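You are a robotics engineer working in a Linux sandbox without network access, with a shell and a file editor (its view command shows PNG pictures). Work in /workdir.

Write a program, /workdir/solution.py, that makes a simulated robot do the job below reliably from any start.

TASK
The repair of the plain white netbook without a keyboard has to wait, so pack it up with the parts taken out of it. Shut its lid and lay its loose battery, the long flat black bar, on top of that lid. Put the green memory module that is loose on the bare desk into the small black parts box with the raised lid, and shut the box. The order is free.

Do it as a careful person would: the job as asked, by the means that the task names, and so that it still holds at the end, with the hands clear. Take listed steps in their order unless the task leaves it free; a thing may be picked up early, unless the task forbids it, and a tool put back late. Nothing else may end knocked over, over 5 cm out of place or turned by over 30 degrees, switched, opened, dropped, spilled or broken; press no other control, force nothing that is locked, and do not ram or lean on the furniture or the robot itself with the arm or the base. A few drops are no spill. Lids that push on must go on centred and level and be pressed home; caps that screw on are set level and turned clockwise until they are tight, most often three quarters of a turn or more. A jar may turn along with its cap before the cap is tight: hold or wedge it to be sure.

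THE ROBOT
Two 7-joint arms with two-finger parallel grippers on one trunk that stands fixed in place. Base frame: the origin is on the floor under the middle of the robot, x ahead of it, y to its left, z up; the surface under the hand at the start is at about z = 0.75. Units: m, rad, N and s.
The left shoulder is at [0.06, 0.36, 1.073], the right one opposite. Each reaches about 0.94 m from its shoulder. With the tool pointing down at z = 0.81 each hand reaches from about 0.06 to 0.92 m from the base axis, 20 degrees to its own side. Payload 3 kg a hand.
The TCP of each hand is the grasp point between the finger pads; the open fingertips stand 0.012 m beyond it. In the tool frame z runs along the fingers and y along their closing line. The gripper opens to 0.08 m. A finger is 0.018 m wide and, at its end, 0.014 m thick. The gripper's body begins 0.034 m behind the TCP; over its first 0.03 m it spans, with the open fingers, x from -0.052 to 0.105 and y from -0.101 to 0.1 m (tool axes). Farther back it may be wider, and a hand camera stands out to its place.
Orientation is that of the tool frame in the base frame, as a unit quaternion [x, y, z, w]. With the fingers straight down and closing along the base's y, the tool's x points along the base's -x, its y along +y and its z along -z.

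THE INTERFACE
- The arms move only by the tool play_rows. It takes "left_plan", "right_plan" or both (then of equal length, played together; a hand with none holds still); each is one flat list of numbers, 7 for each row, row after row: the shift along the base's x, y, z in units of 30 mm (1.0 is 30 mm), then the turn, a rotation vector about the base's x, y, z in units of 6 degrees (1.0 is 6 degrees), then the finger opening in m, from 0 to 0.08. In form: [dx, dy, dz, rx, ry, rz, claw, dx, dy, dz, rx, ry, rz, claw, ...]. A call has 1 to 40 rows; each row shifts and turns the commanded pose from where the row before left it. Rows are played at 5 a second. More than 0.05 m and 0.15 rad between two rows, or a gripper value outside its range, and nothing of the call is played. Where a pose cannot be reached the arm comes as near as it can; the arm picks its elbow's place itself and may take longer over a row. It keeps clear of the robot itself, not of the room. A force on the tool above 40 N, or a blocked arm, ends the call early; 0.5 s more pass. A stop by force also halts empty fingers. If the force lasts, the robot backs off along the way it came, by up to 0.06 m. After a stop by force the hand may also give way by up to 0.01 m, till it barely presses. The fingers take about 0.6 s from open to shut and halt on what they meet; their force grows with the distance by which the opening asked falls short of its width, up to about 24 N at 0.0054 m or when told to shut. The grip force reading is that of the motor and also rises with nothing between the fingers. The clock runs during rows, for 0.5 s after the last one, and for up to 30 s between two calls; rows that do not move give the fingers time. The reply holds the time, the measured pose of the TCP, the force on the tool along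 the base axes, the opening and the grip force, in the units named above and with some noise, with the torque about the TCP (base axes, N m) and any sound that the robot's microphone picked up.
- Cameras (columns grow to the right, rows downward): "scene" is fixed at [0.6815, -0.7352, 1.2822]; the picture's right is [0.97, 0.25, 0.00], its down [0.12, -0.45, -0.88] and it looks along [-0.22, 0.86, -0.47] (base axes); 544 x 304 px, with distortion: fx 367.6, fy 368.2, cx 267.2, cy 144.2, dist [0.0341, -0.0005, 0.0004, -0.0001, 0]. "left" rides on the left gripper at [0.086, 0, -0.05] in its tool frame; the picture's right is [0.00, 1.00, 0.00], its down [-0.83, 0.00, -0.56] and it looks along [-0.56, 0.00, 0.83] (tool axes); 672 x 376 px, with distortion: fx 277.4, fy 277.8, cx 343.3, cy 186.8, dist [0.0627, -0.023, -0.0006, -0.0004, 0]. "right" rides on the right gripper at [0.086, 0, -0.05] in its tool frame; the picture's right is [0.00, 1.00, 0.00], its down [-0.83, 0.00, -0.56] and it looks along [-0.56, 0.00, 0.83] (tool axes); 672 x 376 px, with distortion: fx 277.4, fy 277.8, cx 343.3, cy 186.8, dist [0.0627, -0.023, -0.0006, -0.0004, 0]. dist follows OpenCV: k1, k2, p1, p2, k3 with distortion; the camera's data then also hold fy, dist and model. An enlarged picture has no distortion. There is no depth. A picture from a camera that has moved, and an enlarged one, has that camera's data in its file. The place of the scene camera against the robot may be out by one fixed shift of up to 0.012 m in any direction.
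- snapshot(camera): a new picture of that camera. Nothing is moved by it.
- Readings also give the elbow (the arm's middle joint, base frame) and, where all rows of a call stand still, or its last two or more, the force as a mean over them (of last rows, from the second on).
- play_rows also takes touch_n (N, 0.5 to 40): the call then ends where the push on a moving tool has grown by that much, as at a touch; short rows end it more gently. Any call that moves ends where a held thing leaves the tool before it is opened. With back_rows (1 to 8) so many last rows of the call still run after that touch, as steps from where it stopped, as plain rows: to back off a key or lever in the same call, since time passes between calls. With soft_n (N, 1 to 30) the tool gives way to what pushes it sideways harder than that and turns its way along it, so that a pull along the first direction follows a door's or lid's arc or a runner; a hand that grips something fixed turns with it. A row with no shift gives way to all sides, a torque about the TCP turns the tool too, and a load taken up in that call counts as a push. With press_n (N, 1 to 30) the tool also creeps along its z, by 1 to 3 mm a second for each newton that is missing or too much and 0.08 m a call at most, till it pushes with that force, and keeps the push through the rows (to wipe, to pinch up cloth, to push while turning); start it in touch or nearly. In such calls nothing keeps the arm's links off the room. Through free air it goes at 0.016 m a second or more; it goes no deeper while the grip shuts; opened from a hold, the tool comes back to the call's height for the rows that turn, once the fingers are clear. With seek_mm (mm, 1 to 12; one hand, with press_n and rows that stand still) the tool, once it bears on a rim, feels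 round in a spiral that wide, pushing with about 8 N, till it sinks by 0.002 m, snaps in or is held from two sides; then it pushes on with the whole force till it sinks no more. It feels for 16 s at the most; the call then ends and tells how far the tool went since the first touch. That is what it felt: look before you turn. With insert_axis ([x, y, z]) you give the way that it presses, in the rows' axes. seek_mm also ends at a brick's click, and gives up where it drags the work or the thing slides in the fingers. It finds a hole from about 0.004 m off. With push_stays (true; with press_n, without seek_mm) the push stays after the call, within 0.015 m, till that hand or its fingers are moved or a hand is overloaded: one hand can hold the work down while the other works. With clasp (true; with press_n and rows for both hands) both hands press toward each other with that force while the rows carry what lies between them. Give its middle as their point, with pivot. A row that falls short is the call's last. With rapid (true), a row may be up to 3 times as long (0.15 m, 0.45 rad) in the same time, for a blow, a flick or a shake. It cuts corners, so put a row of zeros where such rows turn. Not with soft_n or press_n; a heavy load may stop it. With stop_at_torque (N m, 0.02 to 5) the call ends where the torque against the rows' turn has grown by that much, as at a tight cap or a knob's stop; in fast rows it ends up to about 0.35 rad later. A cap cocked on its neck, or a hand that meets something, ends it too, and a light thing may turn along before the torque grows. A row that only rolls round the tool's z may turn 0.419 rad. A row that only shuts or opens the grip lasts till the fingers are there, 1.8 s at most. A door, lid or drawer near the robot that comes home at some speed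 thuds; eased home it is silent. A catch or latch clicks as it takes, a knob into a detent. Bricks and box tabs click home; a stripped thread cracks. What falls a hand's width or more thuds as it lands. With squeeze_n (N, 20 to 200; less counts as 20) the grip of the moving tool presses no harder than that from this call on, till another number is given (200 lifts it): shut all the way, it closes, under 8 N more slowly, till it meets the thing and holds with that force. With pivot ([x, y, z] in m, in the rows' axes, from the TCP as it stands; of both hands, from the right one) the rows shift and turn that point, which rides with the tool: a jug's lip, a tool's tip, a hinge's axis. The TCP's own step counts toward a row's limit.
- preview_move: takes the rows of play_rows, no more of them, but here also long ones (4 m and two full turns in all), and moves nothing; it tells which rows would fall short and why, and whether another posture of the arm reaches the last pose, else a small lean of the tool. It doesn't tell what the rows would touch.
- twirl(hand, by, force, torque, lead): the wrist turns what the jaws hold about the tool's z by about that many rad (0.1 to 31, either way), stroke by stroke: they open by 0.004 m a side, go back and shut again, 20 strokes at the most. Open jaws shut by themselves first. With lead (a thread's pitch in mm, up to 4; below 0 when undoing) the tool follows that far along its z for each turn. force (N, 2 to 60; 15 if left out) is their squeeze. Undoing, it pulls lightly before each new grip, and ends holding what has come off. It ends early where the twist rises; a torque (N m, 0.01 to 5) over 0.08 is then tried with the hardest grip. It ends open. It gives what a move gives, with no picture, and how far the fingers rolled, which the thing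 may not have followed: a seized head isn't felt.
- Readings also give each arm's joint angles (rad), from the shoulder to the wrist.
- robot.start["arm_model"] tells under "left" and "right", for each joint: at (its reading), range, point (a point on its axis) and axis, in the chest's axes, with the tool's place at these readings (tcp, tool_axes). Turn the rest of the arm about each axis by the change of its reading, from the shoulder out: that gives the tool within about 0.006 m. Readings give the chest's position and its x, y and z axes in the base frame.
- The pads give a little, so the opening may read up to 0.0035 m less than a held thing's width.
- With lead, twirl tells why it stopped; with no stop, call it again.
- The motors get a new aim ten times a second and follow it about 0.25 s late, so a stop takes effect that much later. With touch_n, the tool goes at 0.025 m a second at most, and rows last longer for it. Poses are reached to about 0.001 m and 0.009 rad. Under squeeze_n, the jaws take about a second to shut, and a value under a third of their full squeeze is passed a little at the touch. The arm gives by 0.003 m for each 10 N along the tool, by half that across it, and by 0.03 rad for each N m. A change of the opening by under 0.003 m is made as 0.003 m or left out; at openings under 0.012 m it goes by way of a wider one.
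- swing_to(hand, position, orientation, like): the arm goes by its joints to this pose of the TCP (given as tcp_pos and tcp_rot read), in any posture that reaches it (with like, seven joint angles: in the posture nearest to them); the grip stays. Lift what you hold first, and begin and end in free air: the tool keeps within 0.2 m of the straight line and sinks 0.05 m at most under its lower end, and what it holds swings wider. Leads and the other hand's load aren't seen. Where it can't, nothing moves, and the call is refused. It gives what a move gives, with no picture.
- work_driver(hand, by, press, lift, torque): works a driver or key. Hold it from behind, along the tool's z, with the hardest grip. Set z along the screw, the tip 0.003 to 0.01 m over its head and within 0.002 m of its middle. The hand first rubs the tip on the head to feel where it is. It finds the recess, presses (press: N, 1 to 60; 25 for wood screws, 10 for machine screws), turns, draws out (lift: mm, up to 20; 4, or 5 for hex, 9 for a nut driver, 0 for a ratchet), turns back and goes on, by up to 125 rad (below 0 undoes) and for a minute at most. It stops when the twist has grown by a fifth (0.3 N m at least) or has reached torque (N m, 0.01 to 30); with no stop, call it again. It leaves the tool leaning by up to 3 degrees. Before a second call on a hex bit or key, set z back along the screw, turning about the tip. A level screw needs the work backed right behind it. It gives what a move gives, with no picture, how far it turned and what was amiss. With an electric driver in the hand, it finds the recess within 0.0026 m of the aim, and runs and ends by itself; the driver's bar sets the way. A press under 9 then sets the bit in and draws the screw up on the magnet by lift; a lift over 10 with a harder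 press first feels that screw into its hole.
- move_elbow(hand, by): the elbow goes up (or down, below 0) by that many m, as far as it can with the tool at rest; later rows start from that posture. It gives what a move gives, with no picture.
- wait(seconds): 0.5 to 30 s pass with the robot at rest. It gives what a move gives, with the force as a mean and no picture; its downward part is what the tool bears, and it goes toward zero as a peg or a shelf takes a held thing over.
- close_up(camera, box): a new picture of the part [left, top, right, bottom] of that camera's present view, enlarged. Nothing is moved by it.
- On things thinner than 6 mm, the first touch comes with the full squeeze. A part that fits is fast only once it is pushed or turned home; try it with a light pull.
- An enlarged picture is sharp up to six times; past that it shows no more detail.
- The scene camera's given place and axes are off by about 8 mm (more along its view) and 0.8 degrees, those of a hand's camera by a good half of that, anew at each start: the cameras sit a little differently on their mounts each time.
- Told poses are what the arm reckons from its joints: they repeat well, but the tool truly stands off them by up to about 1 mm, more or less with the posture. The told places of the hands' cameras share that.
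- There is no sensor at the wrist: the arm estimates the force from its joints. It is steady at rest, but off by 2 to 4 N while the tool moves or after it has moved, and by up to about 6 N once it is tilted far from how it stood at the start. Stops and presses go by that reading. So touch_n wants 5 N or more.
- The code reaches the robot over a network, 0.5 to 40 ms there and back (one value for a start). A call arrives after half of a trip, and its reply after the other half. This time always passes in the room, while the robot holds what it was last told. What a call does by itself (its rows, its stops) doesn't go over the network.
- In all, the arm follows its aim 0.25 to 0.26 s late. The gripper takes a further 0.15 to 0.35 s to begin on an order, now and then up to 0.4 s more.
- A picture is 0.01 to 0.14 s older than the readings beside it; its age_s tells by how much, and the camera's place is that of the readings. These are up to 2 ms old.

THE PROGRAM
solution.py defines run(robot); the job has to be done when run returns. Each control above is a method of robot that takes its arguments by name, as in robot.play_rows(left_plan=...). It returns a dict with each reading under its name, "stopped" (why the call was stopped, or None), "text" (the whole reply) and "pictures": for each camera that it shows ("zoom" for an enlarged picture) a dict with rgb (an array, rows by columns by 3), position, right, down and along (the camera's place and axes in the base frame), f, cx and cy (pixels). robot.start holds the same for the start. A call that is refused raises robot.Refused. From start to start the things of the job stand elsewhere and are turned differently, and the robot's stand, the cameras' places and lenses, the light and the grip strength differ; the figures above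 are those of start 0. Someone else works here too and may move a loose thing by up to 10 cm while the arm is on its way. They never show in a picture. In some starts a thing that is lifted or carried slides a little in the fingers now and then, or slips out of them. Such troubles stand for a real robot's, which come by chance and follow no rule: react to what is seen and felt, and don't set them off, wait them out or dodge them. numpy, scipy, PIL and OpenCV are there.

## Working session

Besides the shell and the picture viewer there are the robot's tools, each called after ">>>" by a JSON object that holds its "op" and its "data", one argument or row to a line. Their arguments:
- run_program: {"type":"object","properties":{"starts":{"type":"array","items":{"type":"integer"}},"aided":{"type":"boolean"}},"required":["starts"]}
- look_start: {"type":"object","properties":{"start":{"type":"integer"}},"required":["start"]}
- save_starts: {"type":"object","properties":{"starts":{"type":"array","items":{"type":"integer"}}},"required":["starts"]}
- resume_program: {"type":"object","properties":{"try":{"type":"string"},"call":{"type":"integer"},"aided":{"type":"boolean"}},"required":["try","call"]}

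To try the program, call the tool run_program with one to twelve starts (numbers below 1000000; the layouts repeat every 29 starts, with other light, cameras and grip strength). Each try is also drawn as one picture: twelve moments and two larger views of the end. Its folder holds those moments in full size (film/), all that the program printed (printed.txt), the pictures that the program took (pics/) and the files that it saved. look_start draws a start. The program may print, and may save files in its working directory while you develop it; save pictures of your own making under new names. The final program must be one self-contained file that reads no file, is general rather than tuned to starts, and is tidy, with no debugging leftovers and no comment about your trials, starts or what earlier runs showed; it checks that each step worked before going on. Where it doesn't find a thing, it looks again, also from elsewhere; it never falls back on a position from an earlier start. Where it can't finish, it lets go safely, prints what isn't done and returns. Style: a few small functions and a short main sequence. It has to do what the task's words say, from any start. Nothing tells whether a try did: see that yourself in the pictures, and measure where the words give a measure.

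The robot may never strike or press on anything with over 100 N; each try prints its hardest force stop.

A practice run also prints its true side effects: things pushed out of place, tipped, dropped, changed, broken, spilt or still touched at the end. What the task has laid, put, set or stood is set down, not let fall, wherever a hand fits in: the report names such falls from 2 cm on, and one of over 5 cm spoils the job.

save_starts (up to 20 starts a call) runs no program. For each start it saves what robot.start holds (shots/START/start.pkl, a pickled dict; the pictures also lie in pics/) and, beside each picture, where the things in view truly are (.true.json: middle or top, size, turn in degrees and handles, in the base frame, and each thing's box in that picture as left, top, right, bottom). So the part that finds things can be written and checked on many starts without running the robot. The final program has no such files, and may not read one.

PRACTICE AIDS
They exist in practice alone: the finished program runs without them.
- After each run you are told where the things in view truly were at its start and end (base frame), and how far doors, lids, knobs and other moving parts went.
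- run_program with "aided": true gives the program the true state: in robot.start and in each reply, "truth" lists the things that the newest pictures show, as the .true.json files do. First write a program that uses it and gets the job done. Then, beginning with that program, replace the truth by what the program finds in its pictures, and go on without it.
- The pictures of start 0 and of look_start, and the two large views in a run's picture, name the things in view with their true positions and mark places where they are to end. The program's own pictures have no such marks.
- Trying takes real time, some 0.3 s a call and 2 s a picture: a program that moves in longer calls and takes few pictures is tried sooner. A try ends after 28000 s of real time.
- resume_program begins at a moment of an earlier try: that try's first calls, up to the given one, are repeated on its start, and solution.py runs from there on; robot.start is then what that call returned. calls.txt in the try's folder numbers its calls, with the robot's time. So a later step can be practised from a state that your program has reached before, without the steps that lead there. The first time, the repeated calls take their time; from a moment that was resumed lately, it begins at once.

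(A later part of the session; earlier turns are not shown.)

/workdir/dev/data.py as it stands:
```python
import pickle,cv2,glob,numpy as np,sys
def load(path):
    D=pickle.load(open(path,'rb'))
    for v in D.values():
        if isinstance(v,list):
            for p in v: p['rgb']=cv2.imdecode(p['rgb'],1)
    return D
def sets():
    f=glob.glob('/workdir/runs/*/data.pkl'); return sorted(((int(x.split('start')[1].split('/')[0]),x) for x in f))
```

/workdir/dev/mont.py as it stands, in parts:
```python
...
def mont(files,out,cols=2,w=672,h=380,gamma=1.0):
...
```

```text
truly, at the start (base frame, m): plain netbook lid middle [0.448, 0.322, 0.843], turned to 134.3 degrees (shut 0.0, open 115.0); netbook battery middle [0.55, -0.175, 0.759], turned 0.0 degrees; plain netbook middle [0.32, 0.252, 0.761], turned -61.0 degrees; memory module middle [0.34, -0.1, 0.752], turned -90.0 degrees; parts box middle [0.784, 0.017, 0.765], turned 98.0 degrees; parts box lid middle [0.729, 0.009, 0.836], turned to 89.0 degrees (shut 0.0, open 105.0); tuning dial middle [0.678, 0.192, 0.869], turned to 60.0 degrees (shut 0.0, open 240.0); disc lid middle [0.689, 0.282, 0.865], turned to -0.0 degrees (shut 0.0, open 80.0); volume dial middle [0.678, 0.372, 0.869], turned to 60.0 degrees (shut 0.0, open 240.0); play button middle [0.706, 0.194, 0.863], slid to -0.0 (shut 0.0, open 0.002); mode switch middle [0.705, 0.379, 0.866], slid to 0.0 (shut 0.0, open 0.018); carrying handle middle [0.754, 0.282, 0.85], turned to -0.0 degrees (shut 0.0, open 90.0); cd radio middle [0.682, 0.282, 0.806], turned -90.0 degrees; plain netbook power button middle [0.428, 0.189, 0.776], slid to -0.0 (shut 0.0, open 0.001); stickered netbook lid middle [0.498, 0.018, 0.782], turned to -0.0 degrees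 (shut 0.0, open 115.0); screw tin middle [0.393, -0.236, 0.764], turned -90.0 degrees
truly, at the end (base frame, m): plain netbook lid middle [0.448, 0.322, 0.843], turned to 134.3 degrees (shut 0.0, open 115.0); netbook battery middle [0.55, -0.175, 0.759], turned 0.0 degrees; plain netbook middle [0.32, 0.252, 0.761], turned -61.0 degrees; memory module middle [0.34, -0.1, 0.752], turned -90.0 degrees; parts box middle [0.784, 0.017, 0.765], turned 98.0 degrees; parts box lid middle [0.729, 0.009, 0.836], turned to 89.0 degrees (shut 0.0, open 105.0); screw tin middle [0.393, -0.236, 0.764], turned -90.0 degrees; case screw middle [0.399, -0.236, 0.753], turned -179.0 degrees; case screw middle [0.371, -0.257, 0.753], turned -79.0 degrees; case screw middle [0.421, -0.245, 0.753], turned -61.0 degrees; case screw middle [0.398, -0.259, 0.753], turned -120.0 degrees; stickered netbook top cover middle [0.493, 0.017, 0.765], turned -80.0 degrees; stickered netbook lid middle [0.498, 0.018, 0.782], turned to -0.0 degrees (shut 0.0, open 115.0); rubber pad middle [0.405, -0.264, 0.753], turned -5.0 degrees; stickered netbook middle [0.505, 0.019, 0.762], turned -80.0 degrees; cross bit middle [0.58, -0.215, 0.758], turned -90.0 degrees
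truly, parts that move: plain netbook lid turns from 0 (shut) to 115 (open) degrees: 134.3 at the start, 134.3 to 134.3 on the way, 134.3 at the end; parts box lid turns from 0 (shut) to 105 (open) degrees: 89 at the start, 89 to 89 on the way, 89 at the end; tuning dial turns from 0 (shut) to 240 (open) degrees: 60 at the start, 60 to 60 on the way, 60 at the end; disc lid turns from 0 (shut) to 80 (open) degrees: -0 at the start, -0 to -0 on the way, -0 at the end; volume dial turns from 0 (shut) to 240 (open) degrees: 60 at the start, 60 to 60 on the way, 60 at the end; play button slides from 0 (shut) to 2 (open) mm: -0 at the start, -0 to -0 on the way, -0 at the end; mode switch slides from 0 (shut) to 18 (open) mm: 0 at the start, 0 to 0 on the way, 0 at the end; carrying handle turns from 0 (shut) to 90 (open) degrees: -0 at the start, -0 to -0 on the way, -0 at the end
real 69.95301008224487

start 105: the program ran to its end; ended at 109 s after 44 calls; force stops 0; side effects: none; picture: runs/008_start105/film.png
truly, at the start (base frame, m): plain netbook lid middle [0.448, 0.272, 0.843], turned to 134.3 degrees (shut 0.0, open 115.0); netbook battery middle [0.55, -0.225, 0.759], turned 0.0 degrees; plain netbook middle [0.32, 0.202, 0.761], turned -61.0 degrees; memory module middle [0.34, -0.15, 0.752], turned -90.0 degrees; parts box middle [0.84, -0.063, 0.767], turned 165.0 degrees; parts box lid middle [0.819, -0.131, 0.836], turned to 104.4 degrees (shut 0.0, open 105.0); disc lid middle [0.689, 0.232, 0.865], turned to -0.0 degrees (shut 0.0, open 80.0); tuning dial middle [0.678, 0.142, 0.869], turned to 60.0 degrees (shut 0.0, open 240.0); volume dial middle [0.678, 0.322, 0.869], turned to 60.0 degrees (shut 0.0, open 240.0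); play button middle [0.706, 0.144, 0.863], slid to -0.0 (shut 0.0, open 0.002); mode switch middle [0.705, 0.329, 0.866], slid to 0.0 (shut 0.0, open 0.018); carrying handle middle [0.754, 0.232, 0.85], turned to -0.0 degrees (shut 0.0, open 90.0); cd radio middle [0.682, 0.232, 0.806], turned -90.0 degrees; plain netbook power button middle [0.428, 0.139, 0.776], slid to -0.0 (shut 0.0, open 0.001); cross bit middle [0.58, -0.265, 0.758], turned -90.0 degrees; stickered netbook lid middle [0.498, -0.032, 0.782], turned to -0.0 degrees (shut 0.0, open 115.0)
truly, at the end (base frame, m): plain netbook lid middle [0.448, 0.272, 0.843], turned to 134.3 degrees (shut 0.0, open 115.0); netbook battery middle [0.55, -0.225, 0.759], turned 0.0 degrees; plain netbook middle [0.32, 0.202, 0.761], turned -61.0 degrees; memory module middle [0.34, -0.15, 0.752], turned -90.0 degrees; parts box middle [0.84, -0.063, 0.767], turned 165.0 degrees; parts box lid middle [0.819, -0.131, 0.836], turned to 104.4 degrees (shut 0.0, open 105.0); screw tin middle [0.393, -0.286, 0.764], turned -90.0 degrees; case screw middle [0.399, -0.286, 0.753], turned -179.0 degrees; case screw middle [0.371, -0.307, 0.753], turned -79.0 degrees; case screw middle [0.421, -0.295, 0.753], turned -61.0 degrees; case screw middle [0.398, -0.309, 0.753], turned -120.0 degrees; stickered netbook top cover middle [0.493, -0.033, 0.765], turned -80.0 degrees; stickered netbook lid middle [0.498, -0.032, 0.782], turned to -0.0 degrees (shut 0.0, open 115.0); rubber pad middle [0.405, -0.314, 0.753], turned -5.0 degrees; stickered netbook middle [0.505, -0.031, 0.762], turned -80.0 degrees; cross bit middle [0.58, -0.265, 0.758], turned -90.0 degrees
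truly, parts that move: plain netbook lid turns from 0 (shut) to 115 (open) degrees: 134.3 at the start, 134.3 to 134.3 on the way, 134.3 at the end; parts box lid turns from 0 (shut) to 105 (open) degrees: 104.4 at the start, 104.4 to 104.4 on the way, 104.4 at the end; disc lid turns from 0 (shut) to 80 (open) degrees: -0 at the start, -0 to -0 on the way, -0 at the end; tuning dial turns from 0 (shut) to 240 (open) degrees: 60 at the start, 60 to 60 on the way, 60 at the end; volume dial turns from 0 (shut) to 240 (open) degrees: 60 at the start, 60 to 60 on the way, 60 at the end; play button slides from 0 (shut) to 2 (open) mm: -0 at the start, -0 to -0 on the way, -0 at the end; mode switch slides from 0 (shut) to 18 (open) mm: 0 at the start, 0 to 0 on the way, 0 at the end; carrying handle turns from 0 (shut) to 90 (open) degrees: -0 at the start, -0 to -0 on the way, -0 at the end
real 74.1589035987854

start 106: the program ran to its end; ended at 108 s after 44 calls; force stops 0; side effects: none; picture: runs/008_start106/film.png
truly, at the start (base frame, m): plain netbook lid middle [0.448, 0.272, 0.843], turned to 134.3 degrees (shut 0.0, open 115.0); netbook battery middle [0.55, -0.225, 0.759], turned 0.0 degrees; plain netbook middle [0.32, 0.202, 0.761], turned -61.0 degrees; memory module middle [0.34, -0.15, 0.752], turned -90.0 degrees; parts box middle [0.825, -0.045, 0.768], turned 21.0 degrees; parts box lid middle [0.796, 0.02, 0.837], turned to 105.0 degrees (shut 0.0, open 105.0); volume dial middle [0.678, 0.322, 0.869], turned to 60.0 degrees (shut 0.0, open 240.0); disc lid middle [0.689, 0.232, 0.865], turned to -0.0 degrees (shut 0.0, open 80.0); mode switch middle [0.705, 0.329, 0.866], slid to 0.0 (shut 0.0, open 0.018);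 tuning dial middle [0.678, 0.142, 0.869], turned to 60.0 degrees (shut 0.0, open 240.0); play button middle [0.706, 0.144, 0.863], slid to -0.0 (shut 0.0, open 0.002); carrying handle middle [0.754, 0.232, 0.85], turned to -0.0 degrees (shut 0.0, open 90.0); cd radio middle [0.682, 0.232, 0.806], turned -90.0 degrees; power supply switch middle [0.721, -0.397, 0.837], turned to -12.0 degrees (shut -12.0, open 12.0); bench power supply middle [0.755, -0.362, 0.792], turned -91.0 degrees; cross bit middle [0.58, -0.265, 0.758], turned -90.0 degrees
truly, at the end (base frame, m): plain netbook lid middle [0.448, 0.272, 0.843], turned to 134.3 degrees (shut 0.0, open 115.0); netbook battery middle [0.55, -0.225, 0.759], turned 0.0 degrees; plain netbook middle [0.32, 0.202, 0.761], turned -61.0 degrees; memory module middle [0.34, -0.15, 0.752], turned -90.0 degrees; parts box middle [0.825, -0.045, 0.768], turned 21.0 degrees; parts box lid middle [0.796, 0.02, 0.837], turned to 105.0 degrees (shut 0.0, open 105.0); screw tin middle [0.393, -0.286, 0.764], turned -90.0 degrees; case screw middle [0.399, -0.286, 0.753], turned -179.0 degrees; case screw middle [0.371, -0.307, 0.753], turned -79.0 degrees; case screw middle [0.421, -0.295, 0.753], turned -61.0 degrees; case screw middle [0.398, -0.309, 0.753], turned -120.0 degrees; stickered netbook top cover middle [0.493, -0.033, 0.765], turned -80.0 degrees; stickered netbook lid middle [0.498, -0.032, 0.782], turned to -0.0 degrees (shut 0.0, open 115.0); rubber pad middle [0.405, -0.314, 0.753], turned -5.0 degrees; stickered netbook middle [0.505, -0.031, 0.762], turned -80.0 degrees; cross bit middle [0.58, -0.265, 0.758], turned -90.0 degrees
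truly, parts that move: plain netbook lid turns from 0 (shut) to 115 (open) degrees: 134.3 at the start, 134.3 to 134.3 on the way, 134.3 at the end; parts box lid turns from 0 (shut) to 105 (open) degrees: 105 at the start, 105 to 105 on the way, 105 at the end; volume dial turns from 0 (shut) to 240 (open) degrees: 60 at the start, 60 to 60 on the way, 60 at the end; disc lid turns from 0 (shut) to 80 (open) degrees: -0 at the start, -0 to -0 on the way, -0 at the end; mode switch slides from 0 (shut) to 18 (open) mm: 0 at the start, 0 to 0 on the way, 0 at the end; tuning dial turns from 0 (shut) to 240 (open) degrees: 60 at the start, 60 to 60 on the way, 60 at the end; play button slides from 0 (shut) to 2 (open) mm: -0 at the start, -0 to -0 on the way, -0 at the end; carrying handle turns from 0 (shut) to 90 (open) degrees: -0 at the start, -0 to -0 on the way, -0 at the end
real 71.85231566429138

start 107: the program ran to its end; ended at 108 s after 44 calls; force stops 0; side effects: none; picture: runs/008_start107/film.png
truly, at the start (base frame, m): plain netbook lid middle [0.498, 0.322, 0.843], turned to 134.3 degrees (shut 0.0, open 115.0); netbook battery middle [0.6, -0.175, 0.759], turned 0.0 degrees; plain netbook middle [0.37, 0.252, 0.761], turned -61.0 degrees; memory module middle [0.39, -0.1, 0.752], turned -90.0 degrees; parts box middle [0.795, 0.04, 0.765], turned -170.0 degrees; parts box lid middle [0.807, -0.025, 0.835], turned to 100.0 degrees (shut 0.0, open 105.0); volume dial middle [0.728, 0.372, 0.869], turned to 60.0 degrees (shut 0.0, open 240.0); disc lid middle [0.739, 0.282, 0.865], turned to -0.0 degrees (shut 0.0, open 80.0); tuning dial middle [0.728, 0.192, 0.869], turned to 60.0 degrees (shut 0.0, open 240.0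); plain netbook power button middle [0.478, 0.189, 0.776], slid to -0.0 (shut 0.0, open 0.001); mode switch middle [0.755, 0.379, 0.866], slid to 0.0 (shut 0.0, open 0.018); screw tin middle [0.443, -0.236, 0.764], turned -90.0 degrees; stickered netbook right touchpad button middle [0.459, -0.019, 0.775], slid to -0.0 (shut 0.0, open 0.001); plain netbook top cover middle [0.365, 0.249, 0.765], turned -61.0 degrees; play button middle [0.756, 0.194, 0.863], slid to -0.0 (shut 0.0, open 0.002); rubber pad middle [0.455, -0.264, 0.753], turned -5.0 degrees
truly, at the end (base frame, m): plain netbook lid middle [0.498, 0.322, 0.843], turned to 134.3 degrees (shut 0.0, open 115.0); netbook battery middle [0.6, -0.175, 0.759], turned 0.0 degrees; plain netbook middle [0.37, 0.252, 0.761], turned -61.0 degrees; memory module middle [0.39, -0.1, 0.752], turned -90.0 degrees; parts box middle [0.795, 0.04, 0.765], turned -170.0 degrees; parts box lid middle [0.807, -0.025, 0.835], turned to 100.0 degrees (shut 0.0, open 105.0); screw tin middle [0.443, -0.236, 0.764], turned -90.0 degrees; case screw middle [0.449, -0.236, 0.753], turned -179.0 degrees; case screw middle [0.421, -0.257, 0.753], turned -79.0 degrees; case screw middle [0.471, -0.245, 0.753], turned -61.0 degrees; case screw middle [0.448, -0.259, 0.753], turned -120.0 degrees; stickered netbook top cover middle [0.543, 0.017, 0.765], turned -80.0 degrees; stickered netbook lid middle [0.548, 0.018, 0.782], turned to -0.0 degrees (shut 0.0, open 115.0); rubber pad middle [0.455, -0.264, 0.753], turned -5.0 degrees; stickered netbook middle [0.555, 0.019, 0.762], turned -80.0 degrees; cross bit middle [0.63, -0.215, 0.758], turned -90.0 degrees
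truly, parts that move: plain netbook lid turns from 0 (shut) to 115 (open) degrees: 134.3 at the start, 134.3 to 134.3 on the way, 134.3 at the end; parts box lid turns from 0 (shut) to 105 (open) degrees: 100 at the start, 100 to 100 on the way, 100 at the end; volume dial turns from 0 (shut) to 240 (open) degrees: 60 at the start, 60 to 60 on the way, 60 at the end; disc lid turns from 0 (shut) to 80 (open) degrees: -0 at the start, -0 to -0 on the way, -0 at the end; tuning dial turns from 0 (shut) to 240 (open) degrees: 60 at the start, 60 to 60 on the way, 60 at the end; plain netbook power button slides from 0 (shut) to 1 (open) mm: -0 at the start, -0 to -0 on the way, -0 at the end; mode switch slides from 0 (shut) to 18 (open) mm: 0 at the start, 0 to 0 on the way, 0 at the end; stickered netbook right touchpad button slides from 0 (shut) to 1 (open) mm: -0 at the start, -0 to -0 on the way, -0 at the end
real 70.41088008880615

start 108: the program ran to its end; ended at 108 s after 44 calls; force stops 0; side effects: none; picture: runs/008_start108/film.png
truly, at the start (base frame, m): plain netbook lid middle [0.548, 0.272, 0.843], turned to 134.3 degrees (shut 0.0, open 115.0); netbook battery middle [0.65, -0.225, 0.759], turned 0.0 degrees; plain netbook middle [0.42, 0.202, 0.761], turned -61.0 degrees; memory module middle [0.44, -0.15, 0.752], turned -90.0 degrees; parts box middle [0.845, -0.001, 0.765], turned -11.0 degrees; parts box lid middle [0.857, 0.064, 0.835], turned to 100.0 degrees (shut 0.0, open 105.0); volume dial middle [0.778, 0.322, 0.869], turned to 60.0 degrees (shut 0.0, open 240.0); disc lid middle [0.789, 0.232, 0.865], turned to -0.0 degrees (shut 0.0, open 80.0); cross bit middle [0.68, -0.265, 0.758], turned -90.0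 degrees; tuning dial middle [0.778, 0.142, 0.869], turned to 60.0 degrees (shut 0.0, open 240.0); mode switch middle [0.805, 0.329, 0.866], slid to 0.0 (shut 0.0, open 0.018); precision screwdriver middle [0.68, -0.334, 0.761], turned -90.0 degrees; play button middle [0.806, 0.144, 0.863], slid to -0.0 (shut 0.0, open 0.002); power supply switch middle [0.821, -0.397, 0.837], turned to -12.0 degrees (shut -12.0, open 12.0); stickered netbook lid middle [0.598, -0.032, 0.782], turned to -0.0 degrees (shut 0.0, open 115.0); screw tin middle [0.493, -0.286, 0.764], turned -90.0 degrees
truly, at the end (base frame, m): plain netbook lid middle [0.548, 0.272, 0.843], turned to 134.3 degrees (shut 0.0, open 115.0); netbook battery middle [0.65, -0.225, 0.759], turned 0.0 degrees; plain netbook middle [0.42, 0.202, 0.761], turned -61.0 degrees; memory module middle [0.44, -0.15, 0.752], turned -90.0 degrees; parts box middle [0.845, -0.001, 0.765], turned -11.0 degrees; parts box lid middle [0.857, 0.064, 0.835], turned to 100.0 degrees (shut 0.0, open 105.0); screw tin middle [0.493, -0.286, 0.764], turned -90.0 degrees; case screw middle [0.499, -0.286, 0.753], turned -179.0 degrees; case screw middle [0.471, -0.307, 0.753], turned -79.0 degrees; case screw middle [0.521, -0.295, 0.753], turned -61.0 degrees; case screw middle [0.498, -0.309, 0.753], turned -120.0 degrees; stickered netbook top cover middle [0.593, -0.033, 0.765], turned -80.0 degrees; stickered netbook lid middle [0.598, -0.032, 0.782], turned to -0.0 degrees (shut 0.0, open 115.0); rubber pad middle [0.505, -0.314, 0.753], turned -5.0 degrees; stickered netbook middle [0.605, -0.031, 0.762], turned -80.0 degrees; cross bit middle [0.68, -0.265, 0.758], turned -90.0 degrees
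truly, parts that move: plain netbook lid turns from 0 (shut) to 115 (open) degrees: 134.3 at the start, 134.3 to 134.3 on the way, 134.3 at the end; parts box lid turns from 0 (shut) to 105 (open) degrees: 100 at the start, 100 to 100 on the way, 100 at the end; volume dial turns from 0 (shut) to 240 (open) degrees: 60 at the start, 60 to 60 on the way, 60 at the end; disc lid turns from 0 (shut) to 80 (open) degrees: -0 at the start, -0 to -0 on the way, -0 at the end; tuning dial turns from 0 (shut) to 240 (open) degrees: 60 at the start, 60 to 60 on the way, 60 at the end; mode switch slides from 0 (shut) to 18 (open) mm: 0 at the start, 0 to 0 on the way, 0 at the end; play button slides from 0 (shut) to 2 (open) mm: -0 at the start, -0 to -0 on the way, -0 at the end; power supply switch turns from -12 (shut) to 12 (open) degrees: -12 at the start, -12 to -12 on the way, -12 at the end
real 69.66717767715454

start 109: the program ran to its end; ended at 109 s after 44 calls; force stops 0; side effects: none; picture: runs/008_start109/film.png
truly, at the start (base frame, m): plain netbook lid middle [0.548, 0.272, 0.843], turned to 134.3 degrees (shut 0.0, open 115.0); netbook battery middle [0.65, -0.225, 0.759], turned 0.0 degrees; plain netbook middle [0.42, 0.202, 0.761], turned -61.0 degrees; memory module middle [0.44, -0.15, 0.752], turned -90.0 degrees; parts box middle [0.835, -0.056, 0.765], turned -10.0 degrees; parts box lid middle [0.846, 0.009, 0.835], turned to 100.0 degrees (shut 0.0, open 105.0); plain netbook top cover middle [0.415, 0.199, 0.765], turned -61.0 degrees; plain netbook power button middle [0.528, 0.139, 0.776], slid to -0.0 (shut 0.0, open 0.001); screw tin middle [0.493, -0.286, 0.764], turned -90.0 degrees; plain netbook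 left touchpad button middle [0.335, 0.178, 0.775], slid to -0.0 (shut 0.0, open 0.001); plain netbook right touchpad button middle [0.354, 0.143, 0.775], slid to -0.0 (shut 0.0, open 0.001); stickered netbook right touchpad button middle [0.509, -0.069, 0.775], slid to -0.0 (shut 0.0, open 0.001); rubber pad middle [0.505, -0.314, 0.753], turned -5.0 degrees; stickered netbook lid middle [0.598, -0.032, 0.782], turned to -0.0 degrees (shut 0.0, open 115.0); stickered netbook left touchpad button middle [0.502, -0.029, 0.775], slid to -0.0 (shut 0.0, open 0.001); stickered netbook top cover middle [0.593, -0.033, 0.765], turned -80.0 degrees
truly, at the end (base frame, m): plain netbook lid middle [0.548, 0.272, 0.843], turned to 134.3 degrees (shut 0.0, open 115.0); netbook battery middle [0.65, -0.225, 0.759], turned 0.0 degrees; plain netbook middle [0.42, 0.202, 0.761], turned -61.0 degrees; memory module middle [0.44, -0.15, 0.752], turned -90.0 degrees; parts box middle [0.835, -0.056, 0.765], turned -10.0 degrees; parts box lid middle [0.846, 0.009, 0.835], turned to 100.0 degrees (shut 0.0, open 105.0); screw tin middle [0.493, -0.286, 0.764], turned -90.0 degrees; case screw middle [0.499, -0.286, 0.753], turned -179.0 degrees; case screw middle [0.471, -0.307, 0.753], turned -79.0 degrees; case screw middle [0.521, -0.295, 0.753], turned -61.0 degrees; case screw middle [0.498, -0.309, 0.753], turned -120.0 degrees; stickered netbook top cover middle [0.593, -0.033, 0.765], turned -80.0 degrees; stickered netbook lid middle [0.598, -0.032, 0.782], turned to -0.0 degrees (shut 0.0, open 115.0); rubber pad middle [0.505, -0.314, 0.753], turned -5.0 degrees; stickered netbook middle [0.605, -0.031, 0.762], turned -80.0 degrees; cross bit middle [0.68, -0.265, 0.758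], turned -90.0 degrees
truly, parts that move: plain netbook lid turns from 0 (shut) to 115 (open) degrees: 134.3 at the start, 134.3 to 134.3 on the way, 134.3 at the end; parts box lid turns from 0 (shut) to 105 (open) degrees: 100 at the start, 100 to 100 on the way, 100 at the end; plain netbook power button slides from 0 (shut) to 1 (open) mm: -0 at the start, -0 to -0 on the way, -0 at the end; plain netbook left touchpad button slides from 0 (shut) to 1 (open) mm: -0 at the start, -0 to -0 on the way, -0 at the end; plain netbook right touchpad button slides from 0 (shut) to 1 (open) mm: -0 at the start, -0 to -0 on the way, -0 at the end; stickered netbook right touchpad button slides from 0 (shut) to 1 (open) mm: -0 at the start, -0 to -0 on the way, -0 at the end; stickered netbook lid turns from 0 (shut) to 115 (open) degrees: -0 at the start, -0 to -0 on the way, -0 at the end; stickered netbook left touchpad button slides from 0 (shut) to 1 (open) mm: -0 at the start, -0 to -0 on the way, -0 at the end
real 69.42683243751526

start 110: the program ran to its end; ended at 108 s after 44 calls; force stops 0; side effects: none; picture: runs/008_start110/film.png
truly, at the start (base frame, m): plain netbook lid middle [0.448, 0.272, 0.843], turned to 134.3 degrees (shut 0.0, open 115.0); netbook battery middle [0.55, -0.225, 0.759], turned 0.0 degrees; plain netbook middle [0.32, 0.202, 0.761], turned -61.0 degrees; memory module middle [0.34, -0.15, 0.752], turned -90.0 degrees; parts box middle [0.731, -0.017, 0.765], turned 101.0 degrees; parts box lid middle [0.666, -0.03, 0.835], turned to 100.0 degrees (shut 0.0, open 105.0); disc lid middle [0.689, 0.232, 0.865], turned to -0.0 degrees (shut 0.0, open 80.0); volume dial middle [0.678, 0.322, 0.869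], turned to 60.0 degrees (shut 0.0, open 240.0); mode switch middle [0.705, 0.329, 0.866], slid to 0.0 (shut 0.0, open 0.018); tuning dial middle [0.678, 0.142, 0.869], turned to 60.0 degrees (shut 0.0, open 240.0); play button middle [0.706, 0.144, 0.863], slid to -0.0 (shut 0.0, open 0.002); carrying handle middle [0.754, 0.232, 0.85], turned to -0.0 degrees (shut 0.0, open 90.0); cd radio middle [0.682, 0.232, 0.806], turned -90.0 degrees; power supply switch middle [0.721, -0.397, 0.837], turned to -12.0 degrees (shut -12.0, open 12.0); cross bit middle [0.58, -0.265, 0.758], turned -90.0 degrees; wire loop middle [0.688, -0.158, 0.752], turned -90.0 degrees
truly, at the end (base frame, m): plain netbook lid middle [0.448, 0.272, 0.843], turned to 134.3 degrees (shut 0.0, open 115.0); netbook battery middle [0.55, -0.225, 0.759], turned 0.0 degrees; plain netbook middle [0.32, 0.202, 0.761], turned -61.0 degrees; memory module middle [0.34, -0.15, 0.752], turned -90.0 degrees; parts box middle [0.731, -0.017, 0.765], turned 101.0 degrees; parts box lid middle [0.666, -0.03, 0.835], turned to 100.0 degrees (shut 0.0, open 105.0); screw tin middle [0.393, -0.286, 0.764], turned -90.0 degrees; case screw middle [0.399, -0.286, 0.753], turned -179.0 degrees; case screw middle [0.371, -0.307, 0.753], turned -79.0 degrees; case screw middle [0.421, -0.295, 0.753], turned -61.0 degrees; case screw middle [0.398, -0.309, 0.753], turned -120.0 degrees; stickered netbook top cover middle [0.493, -0.033, 0.765], turned -80.0 degrees; stickered netbook lid middle [0.498, -0.032, 0.782], turned to -0.0 degrees (shut 0.0, open 115.0); rubber pad middle [0.405, -0.314, 0.753], turned -5.0 degrees; stickered netbook middle [0.505, -0.031, 0.762], turned -80.0 degrees; cross bit middle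 [0.58, -0.265, 0.758], turned -90.0 degrees
truly, parts that move: plain netbook lid turns from 0 (shut) to 115 (open) degrees: 134.3 at the start, 134.3 to 134.3 on the way, 134.3 at the end; parts box lid turns from 0 (shut) to 105 (open) degrees: 100 at the start, 100 to 100 on the way, 100 at the end; disc lid turns from 0 (shut) to 80 (open) degrees: -0 at the start, -0 to -0 on the way, -0 at the end; volume dial turns from 0 (shut) to 240 (open) degrees: 60 at the start, 60 to 60 on the way, 60 at the end; mode switch slides from 0 (shut) to 18 (open) mm: 0 at the start, 0 to 0 on the way, 0 at the end; tuning dial turns from 0 (shut) to 240 (open) degrees: 60 at the start, 60 to 60 on the way, 60 at the end; play button slides from 0 (shut) to 2 (open) mm: -0 at the start, -0 to -0 on the way, -0 at the end; carrying handle turns from 0 (shut) to 90 (open) degrees: -0 at the start, -0 to -0 on the way, -0 at the end
real 71.98200154304504

start 111: the program ran to its end; ended at 108 s after 44 calls; force stops 0; side effects: none; picture: runs/008_start111/film.png
truly, at the start (base frame, m): plain netbook lid middle [0.448, 0.272, 0.843], turned to 134.3 degrees (shut 0.0, open 115.0); netbook battery middle [0.55, -0.225, 0.759], turned 0.0 degrees; plain netbook middle [0.32, 0.202, 0.761], turned -61.0 degrees; memory module middle [0.34, -0.15, 0.752], turned -90.0 degrees; parts box middle [0.805, -0.005, 0.766], turned 4.0 degrees; parts box lid middle [0.799, 0.063, 0.836], turned to 101.9 degrees (shut 0.0, open 105.0); volume dial middle [0.678, 0.322, 0.869], turned to 60.0 degrees (shut 0.0, open 240.0); disc lid middle [0.689, 0.232, 0.865], turned to -0.0 degrees (shut 0.0, open 80.0); mode switch middle [0.705, 0.329, 0.866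], slid to 0.0 (shut 0.0, open 0.018); tuning dial middle [0.678, 0.142, 0.869], turned to 60.0 degrees (shut 0.0, open 240.0); play button middle [0.706, 0.144, 0.863], slid to -0.0 (shut 0.0, open 0.002); carrying handle middle [0.754, 0.232, 0.85], turned to -0.0 degrees (shut 0.0, open 90.0); cd radio middle [0.682, 0.232, 0.806], turned -90.0 degrees; power supply switch middle [0.721, -0.397, 0.837], turned to -12.0 degrees (shut -12.0, open 12.0); wire loop middle [0.688, -0.158, 0.752], turned -90.0 degrees; stickered netbook lid middle [0.498, -0.032, 0.782], turned to -0.0 degrees (shut 0.0, open 115.0)
truly, at the end (base frame, m): plain netbook lid middle [0.448, 0.272, 0.843], turned to 134.3 degrees (shut 0.0, open 115.0); netbook battery middle [0.55, -0.225, 0.759], turned 0.0 degrees; plain netbook middle [0.32, 0.202, 0.761], turned -61.0 degrees; memory module middle [0.34, -0.15, 0.752], turned -90.0 degrees; parts box middle [0.805, -0.005, 0.766], turned 4.0 degrees; parts box lid middle [0.799, 0.063, 0.836], turned to 101.9 degrees (shut 0.0, open 105.0); screw tin middle [0.393, -0.286, 0.764], turned -90.0 degrees; case screw middle [0.399, -0.286, 0.753], turned -179.0 degrees; case screw middle [0.371, -0.307, 0.753], turned -79.0 degrees; case screw middle [0.421, -0.295, 0.753], turned -61.0 degrees; case screw middle [0.398, -0.309, 0.753], turned -120.0 degrees; stickered netbook top cover middle [0.493, -0.033, 0.765], turned -80.0 degrees; stickered netbook lid middle [0.498, -0.032, 0.782], turned to -0.0 degrees (shut 0.0, open 115.0); rubber pad middle [0.405, -0.314, 0.753], turned -5.0 degrees; stickered netbook middle [0.505, -0.031, 0.762], turned -80.0 degrees; cross bit middle [0.58, -0.265, 0.758], turned -90.0 degrees
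truly, parts that move: plain netbook lid turns from 0 (shut) to 115 (open) degrees: 134.3 at the start, 134.3 to 134.3 on the way, 134.3 at the end; parts box lid turns from 0 (shut) to 105 (open) degrees: 101.9 at the start, 101.9 to 101.9 on the way, 101.9 at the end; volume dial turns from 0 (shut) to 240 (open) degrees: 60 at the start, 60 to 60 on the way, 60 at the end; disc lid turns from 0 (shut) to 80 (open) degrees: -0 at the start, -0 to -0 on the way, -0 at the end; mode switch slides from 0 (shut) to 18 (open) mm: 0 at the start, 0 to 0 on the way, 0 at the end; tuning dial turns from 0 (shut) to 240 (open) degrees: 60 at the start, 60 to 60 on the way, 60 at the end; play button slides from 0 (shut) to 2 (open) mm: -0 at the start, -0 to -0 on the way, -0 at the end; carrying handle turns from 0 (shut) to 90 (open) degrees: -0 at the start, -0 to -0 on the way, -0 at the end
real 69.76390790939331

start 112: the program ran to its end; ended at 108 s after 44 calls; force stops 0; side effects: none; picture: runs/008_start112/film.png
truly, at the start (base frame, m): plain netbook lid middle [0.448, 0.272, 0.843], turned to 134.3 degrees (shut 0.0, open 115.0); netbook battery middle [0.55, -0.225, 0.759], turned 0.0 degrees; plain netbook middle [0.32, 0.202, 0.761], turned -61.0 degrees; memory module middle [0.34, -0.15, 0.752], turned -90.0 degrees; parts box middle [0.748, -0.056, 0.765], turned -175.0 degrees; parts box lid middle [0.754, -0.122, 0.835], turned to 100.0 degrees (shut 0.0, open 105.0); tuning dial middle [0.678, 0.142, 0.869], turned to 60.0 degrees (shut 0.0, open 240.0); disc lid middle [0.689, 0.232, 0.865], turned to -0.0 degrees (shut 0.0, open 80.0); volume dial middle [0.678, 0.322, 0.869], turned to 60.0 degrees (shut 0.0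, open 240.0); play button middle [0.706, 0.144, 0.863], slid to -0.0 (shut 0.0, open 0.002); mode switch middle [0.705, 0.329, 0.866], slid to 0.0 (shut 0.0, open 0.018); stickered netbook lid middle [0.498, -0.032, 0.782], turned to -0.0 degrees (shut 0.0, open 115.0); stickered netbook top cover middle [0.493, -0.033, 0.765], turned -80.0 degrees; cross bit middle [0.58, -0.265, 0.758], turned -90.0 degrees; carrying handle middle [0.754, 0.232, 0.85], turned to -0.0 degrees (shut 0.0, open 90.0); stickered netbook middle [0.505, -0.031, 0.762], turned -80.0 degrees
truly, at the end (base frame, m): plain netbook lid middle [0.448, 0.272, 0.843], turned to 134.3 degrees (shut 0.0, open 115.0); netbook battery middle [0.55, -0.225, 0.759], turned 0.0 degrees; plain netbook middle [0.32, 0.202, 0.761], turned -61.0 degrees; memory module middle [0.34, -0.15, 0.752], turned -90.0 degrees; parts box middle [0.748, -0.056, 0.765], turned -175.0 degrees; parts box lid middle [0.754, -0.122, 0.835], turned to 100.0 degrees (shut 0.0, open 105.0); screw tin middle [0.393, -0.286, 0.764], turned -90.0 degrees; case screw middle [0.399, -0.286, 0.753], turned -179.0 degrees; case screw middle [0.371, -0.307, 0.753], turned -79.0 degrees; case screw middle [0.421, -0.295, 0.753], turned -61.0 degrees; case screw middle [0.398, -0.309, 0.753], turned -120.0 degrees; stickered netbook top cover middle [0.493, -0.033, 0.765], turned -80.0 degrees; stickered netbook lid middle [0.498, -0.032, 0.782], turned to -0.0 degrees (shut 0.0, open 115.0); rubber pad middle [0.405, -0.314, 0.753], turned -5.0 degrees; stickered netbook middle [0.505, -0.031, 0.762], turned -80.0 degrees; cross bit middle [0.58, -0.265, 0.758], turned -90.0 degrees
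truly, parts that move: plain netbook lid turns from 0 (shut) to 115 (open) degrees: 134.3 at the start, 134.3 to 134.3 on the way, 134.3 at the end; parts box lid turns from 0 (shut) to 105 (open) degrees: 100 at the start, 100 to 100 on the way, 100 at the end; tuning dial turns from 0 (shut) to 240 (open) degrees: 60 at the start, 60 to 60 on the way, 60 at the end; disc lid turns from 0 (shut) to 80 (open) degrees: -0 at the start, -0 to -0 on the way, -0 at the end; volume dial turns from 0 (shut) to 240 (open) degrees: 60 at the start, 60 to 60 on the way, 60 at the end; play button slides from 0 (shut) to 2 (open) mm: -0 at the start, -0 to -0 on the way, -0 at the end; mode switch slides from 0 (shut) to 18 (open) mm: 0 at the start, 0 to 0 on the way, 0 at the end; stickered netbook lid turns from 0 (shut) to 115 (open) degrees: -0 at the start, -0 to -0 on the way, -0 at the end
real 70.96327066421509
```

```bash
cd /workdir/dev; cat > vis.py <<'E'
import cv2, numpy as np
from scipy.optimize import least_squares, minimize
from scipy.spatial.transform import Rotation
DESK=.75
UP=np.array([0,0,1.])
def ramp(v,lo,hi): return np.clip((v-lo)/(hi-lo),0,1)
class View:
    def __init__(s,pic,mount=np.zeros(6)):
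        s.pic=pic
        s.K=np.array([[pic['f'],0,pic['cx']],[0,pic.get('fy',pic['f']),pic['cy']],[0,0,1]])
        s.rgb=cv2.undistort(pic['rgb'],s.K,np.array(pic.get('dist',np.zeros(5)),float))
        s.set_mount(mount)
        s.classify()
    def set_mount(s,m):
        A=np.array([s.pic['right'],s.pic['down'],s.pic['along']]).T
        s.eye=s.pic['position']+A@m[:3]; s.A=A@Rotation.from_rotvec(m[3:]).as_matrix()
    def project(s,P):
        c=(P-s.eye)@s.A
        return c[...,:2]/np.maximum(c[...,2:],1e-3)*s.K.diagonal()[:2]+s.K[:2,2]
    def rays(s,uv):
        d=np.c_[(uv-s.K[:2,2])/s.K.diagonal()[:2],np.ones(len(uv))]@s.A.T
        return d/np.linalg.norm(d,axis=1,keepdims=True)
    def classify(s):
        im=cv2.GaussianBlur(s.rgb.astype(np.float32),(0,0),.8)
        yellow=np.minimum(im[...,0],im[...,1])-im[...,2]
        s.wood=np.median(im[yellow>.7*np.percentile(yellow,98)],axis=0)
        s.norm=im*(np.array([.72,.54,.25],np.float32)/s.wood)
def calibrate(views):
    sift=cv2.SIFT_create(1500,contrastThreshold=.02); F=[]
    for v in views:
        k,d=sift.detectAndCompute(cv2.cvtColor(v.rgb,cv2.COLOR_RGB2GRAY),None); F.append((np.array([p.pt for p in k]),d))
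    pairs=[]
    for i in range(len(views)):
        for j in range(i):
            m=[a for a,b in cv2.BFMatcher().knnMatch(F[i][1],F[j][1],k=2) if a.distance<.75*b.distance]
            a,b=F[i][0][[x.queryIdx for x in m]],F[j][0][[x.trainIdx for x in m]]
            keep=np.linalg.norm(a-b,axis=1)>5
            pairs.append((views[i],views[j],a[keep],b[keep]))
    def miss(m):
        for v in views: v.set_mount(m)
        out=[m/([.004]*3+[.007]*3)*.5]
        for v,w,a,b in pairs:
            base=(v.eye-w.eye)/np.linalg.norm(v.eye-w.eye)
            out.append(np.cross(v.rays(a),w.rays(b))@base*v.K[0,0])
        return np.concatenate(out)
    m=np.zeros(6)
    for sc in (3,1,.5): m=least_squares(miss,m,loss='cauchy',f_scale=sc,x_scale=.005).x
    r=miss(m)[6:]
    return m,len(r),(abs(r)<1).sum(),np.median(abs(r))
E
cat > t1.py <<'E'
from data import *; from vis import *; import time
np.set_printoptions(precision=1,suppress=True,linewidth=200)
M={}
for n,f in sets():
    D=load(f)
    for h in('left','right'):
        t=time.time()
        a=calibrate([View(p) for p in D['over'] if p['hand']==h]); t=time.time()-t
        b=calibrate([View(p) for k in('over','net','box','bat','mod') for p in D[k] if p['hand']==h])
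        M[n,h]=(a[0],b[0])
        print(n,h[0],a[0]*1000,a[1:3],'|',b[0]*1000,b[1],b[2],round(b[3],2),round(t,1), View([p for p in D['over'] if p['hand']==h][0]).wood.round())
pickle.dump(M,open('mounts.pkl','wb'))
E
python3 t1.py | sed 's/np.int64//'
```

```text
8 l [-3.9 -0.7 -1.1  3.4 -3.   1.7] (481, (326)) | [-4.9 -5.9 -1.1  2.  -0.9  0.2] 3822 2248 0.47 0.3 [185. 144.  64.]
8 r [ -1.7   0.1 -92.3  -5.9  -2.3   0.1] (515, (390)) | [-0.8  1.9 -6.8 -5.2 -3.9  1.9] 4675 2427 0.78 0.3 [169. 127.  56.]
15 l [-3.1 -0.7 -0.  -6.  -0.3 -0.1] (380, (240)) | [-2.9 -4.  -1.1 -4.4 -1.4  5.6] 3346 1796 0.67 0.3 [166. 141.  68.]
15 r [-6.1  0.3  0.   6.3 -7.9 -0.1] (421, (328)) | [ -3.8  -1.6   3.1   6.2 -13.7   7.5] 4184 2146 0.79 0.3 [151. 126.  60.]
101 l [-1.6 -0.1  0.1  6.3  9.4  4.1] (362, (240)) | [-0.6  0.7  2.6  6.2  6.7 11.3] 2790 1490 0.65 0.2 [208. 156.  68.]
101 r [ 0.5 -4.  -0.1  1.1  3.4  0.4] (516, (386)) | [ 0.1 -2.1  8.5  0.6  4.5 -2.5] 4038 2029 0.95 0.3 [198. 159.  77.]
102 l [  1.9 -60.2   0.1  -1.6  -0.1  -1.3] (346, (223)) | [ 0.7 -0.1  2.9 -2.   1.1  0.5] 3195 1719 0.68 0.2 [176. 134.  59.]
102 r [-0.6 83.4  0.  -5.2 -2.4 -1.7] (486, (357)) | [ -3.   -0.9  -6.8  -2.3   3.1 -10.5] 4989 2328 1.96 0.3 [185. 140.  63.]
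103 l [-0.6 46.5 -0.7 -3.8 -1.6 -2.1] (308, (239)) | [-0.9 -2.  -1.4 -4.6 -1.4 -0.8] 2278 1355 0.47 0.2 [162. 133.  66.]
103 r [ 0.2  1.  -1.2 -0.5  3.4  0.2] (482, (379)) | [-1.7  6.6 -6.4  3.1  8.1 -6.4] 4238 1943 2.79 0.3 [168. 141.  74.]
104 l [ 1.3  0.2 -0.3  0.6 -4.1 -4.8] (496, (347)) | [ 0.7 -5.2 -2.9  3.  -2.9 -2.5] 3041 1695 0.55 0.2 [185. 150.  73.]
104 r [-1.  -0.9 -0.8 -4.2  1.2  3.2] (386, (255)) | [-1.3 -0.9  4.1 -2.6  1.9  2.9] 4524 1875 9.25 0.3 [172. 139.  69.]
105 l [ 3.9 -0.6  0.4  6.2  0.   0.2] (377, (245)) | [ 4.8 -2.2  8.2  3.8 -2.   3.1] 2796 1348 1.48 0.3 [157. 122.  54.]
105 r [-2.4  2.   0.6 -0.1  0.3  2.3] (460, (333)) | [ -3.3   4.2 -14.8  -0.7   2.3  -2. ] 4148 1734 6.97 0.3 [181. 143.  69.]
106 l [-1.7 -0.9 -0.2 -2.7  0.6  2. ] (344, (189)) | [-0.5 -0.3  6.3 -4.6 -1.9  3.3] 2671 1141 5.88 0.2 [161. 125.  54.]
106 r [ 2.4 -0.4 -0.5 11.   9.2 -0.4] (514, (359)) | [ 2.2  0.3 -8.8 11.7  9.5  1. ] 4745 1997 7.12 0.3 [172. 137.  64.]
107 l [ 6.9 -8.1  0.7 -6.1 -1.5 -0.4] (491, (399)) | [ 5.7 -1.8 -0.8 -4.5  0.7 -1.1] 3451 2179 0.44 0.2 [198. 160.  73.]
107 r [-4.   0.3 -0.1 -3.1 -1.  -0.1] (433, (326)) | [-3.2 -0.5  7.3 -2.1 -3.2  5.4] 4609 2529 0.6 0.2 [168. 132.  62.]
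108 l [-2.8 -1.1  0.3 -1.  -6.1  0.4] (485, (348)) | [-3.2 -5.2  6.9 -1.5 -5.3  1.7] 3731 2363 0.37 0.2 [176. 138.  61.]
108 r [-2.7 -0.3  2.1  6.7 -3.9  0.3] (548, (380)) | [-2.5  0.9 -1.3  9.5 -4.9  6.2] 5246 2601 1.03 0.3 [164. 131.  61.]
109 l [  2.7 -66.7   0.    1.3   1.7  -1.4] (529, (370)) | [ 2.4  2.4  2.6  0.5  0.7 -0.8] 4281 2678 0.4 0.3 [181. 142.  67.]
109 r [-2.2  0.8 -0.7 -0.3 -7.5 -2.1] (509, (409)) | [-3.9  1.2 -2.   1.  -3.9 -1.1] 5125 2727 0.68 0.2 [170. 129.  62.]
110 l [-5.1  0.2  0.2 -6.3 -8.3 -0.6] (366, (239)) | [ -2.9   8.5  -3.8  -5.4 -13.1   7.1] 3175 1721 0.64 0.2 [211. 161.  75.]
110 r [ 2.3 -4.4 -0.7 -5.4  7.1 -3.2] (526, (321)) | [ 2.3  6.  -2.9 -4.3  6.4 -0.2] 5181 2283 6.25 0.3 [202. 155.  73.]
111 l [-2.6 -0.4  0.6  5.7 -0.   1.5] (387, (241)) | [-3.3 -0.5 -5.8  5.9  1.3 -0.1] 3069 1531 1.03 0.2 [195. 152.  71.]
111 r [-0.6 -0.3 -0.8 -8.7  0.5 10.1] (450, (339)) | [-3.2  2.6 -1.9 -8.3  7.3 -1.5] 3953 1868 1.56 0.3 [171. 131.  61.]
112 l [-0.6  0.4  0.4 -2.2  2.2  0.6] (338, (234)) | [-2.1  1.8 -2.4 -3.   6.4 -8.3] 3141 1806 0.5 0.2 [153. 115.  50.]
112 r [  6.1 -33.7 100.5   5.   -0.6  -1.2] (536, (383)) | [ 6.3  8.8  1.5  4.5 -0.8  1.1] 4945 2233 3.72 0.3 [176. 136.  62.]
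```

```bash
cd /workdir/dev; python3 - <<'E'
s=open('vis.py').read()
s=s.replace("""        s.norm=im*(np.array([.72,.54,.25],np.float32)/s.wood)
""","""        r,g,b=np.moveaxis(im*(np.array([.72,.54,.25],np.float32)/s.wood)+.01,2,0)
        wood=ramp(b/g,.8,.65)*ramp(g/r,.5,.6)*ramp(g/r,1,.9)*ramp(r,.18,.28)
        white=ramp(b,.3,.55)
        green=ramp(r/g,.95,.65)*ramp(b/g,1.1,.9)*ramp(g,.06,.12)
        s.maps=dict(wood=wood,white=white,green=green,dark=np.clip(1-wood-white-green,0,1))
""")
open('vis.py','w').write(s)
E
cat > t2.py <<'E'
from data import *; from vis import *; from mont import mont
ims=[]
for (n,f),(k,i) in zip(sets()[2:],[('box',0),('box',5),('box',2),('net',0),('bat',0),('mod',2),('box',3),('over',3)]):
    v=View(load(f)[k][i]); m=v.maps
    c=m['wood'][...,None]*[0,140,255]+m['white'][...,None]*[255,255,255]+m['green'][...,None]*[0,255,0]
    ims+=[v.rgb[:,:,::-1],np.clip(c,0,255).astype(np.uint8)]
mont(ims,'../view/a.png',4,480,270)
E
python3 t2.py
```

```text
(no output)
```

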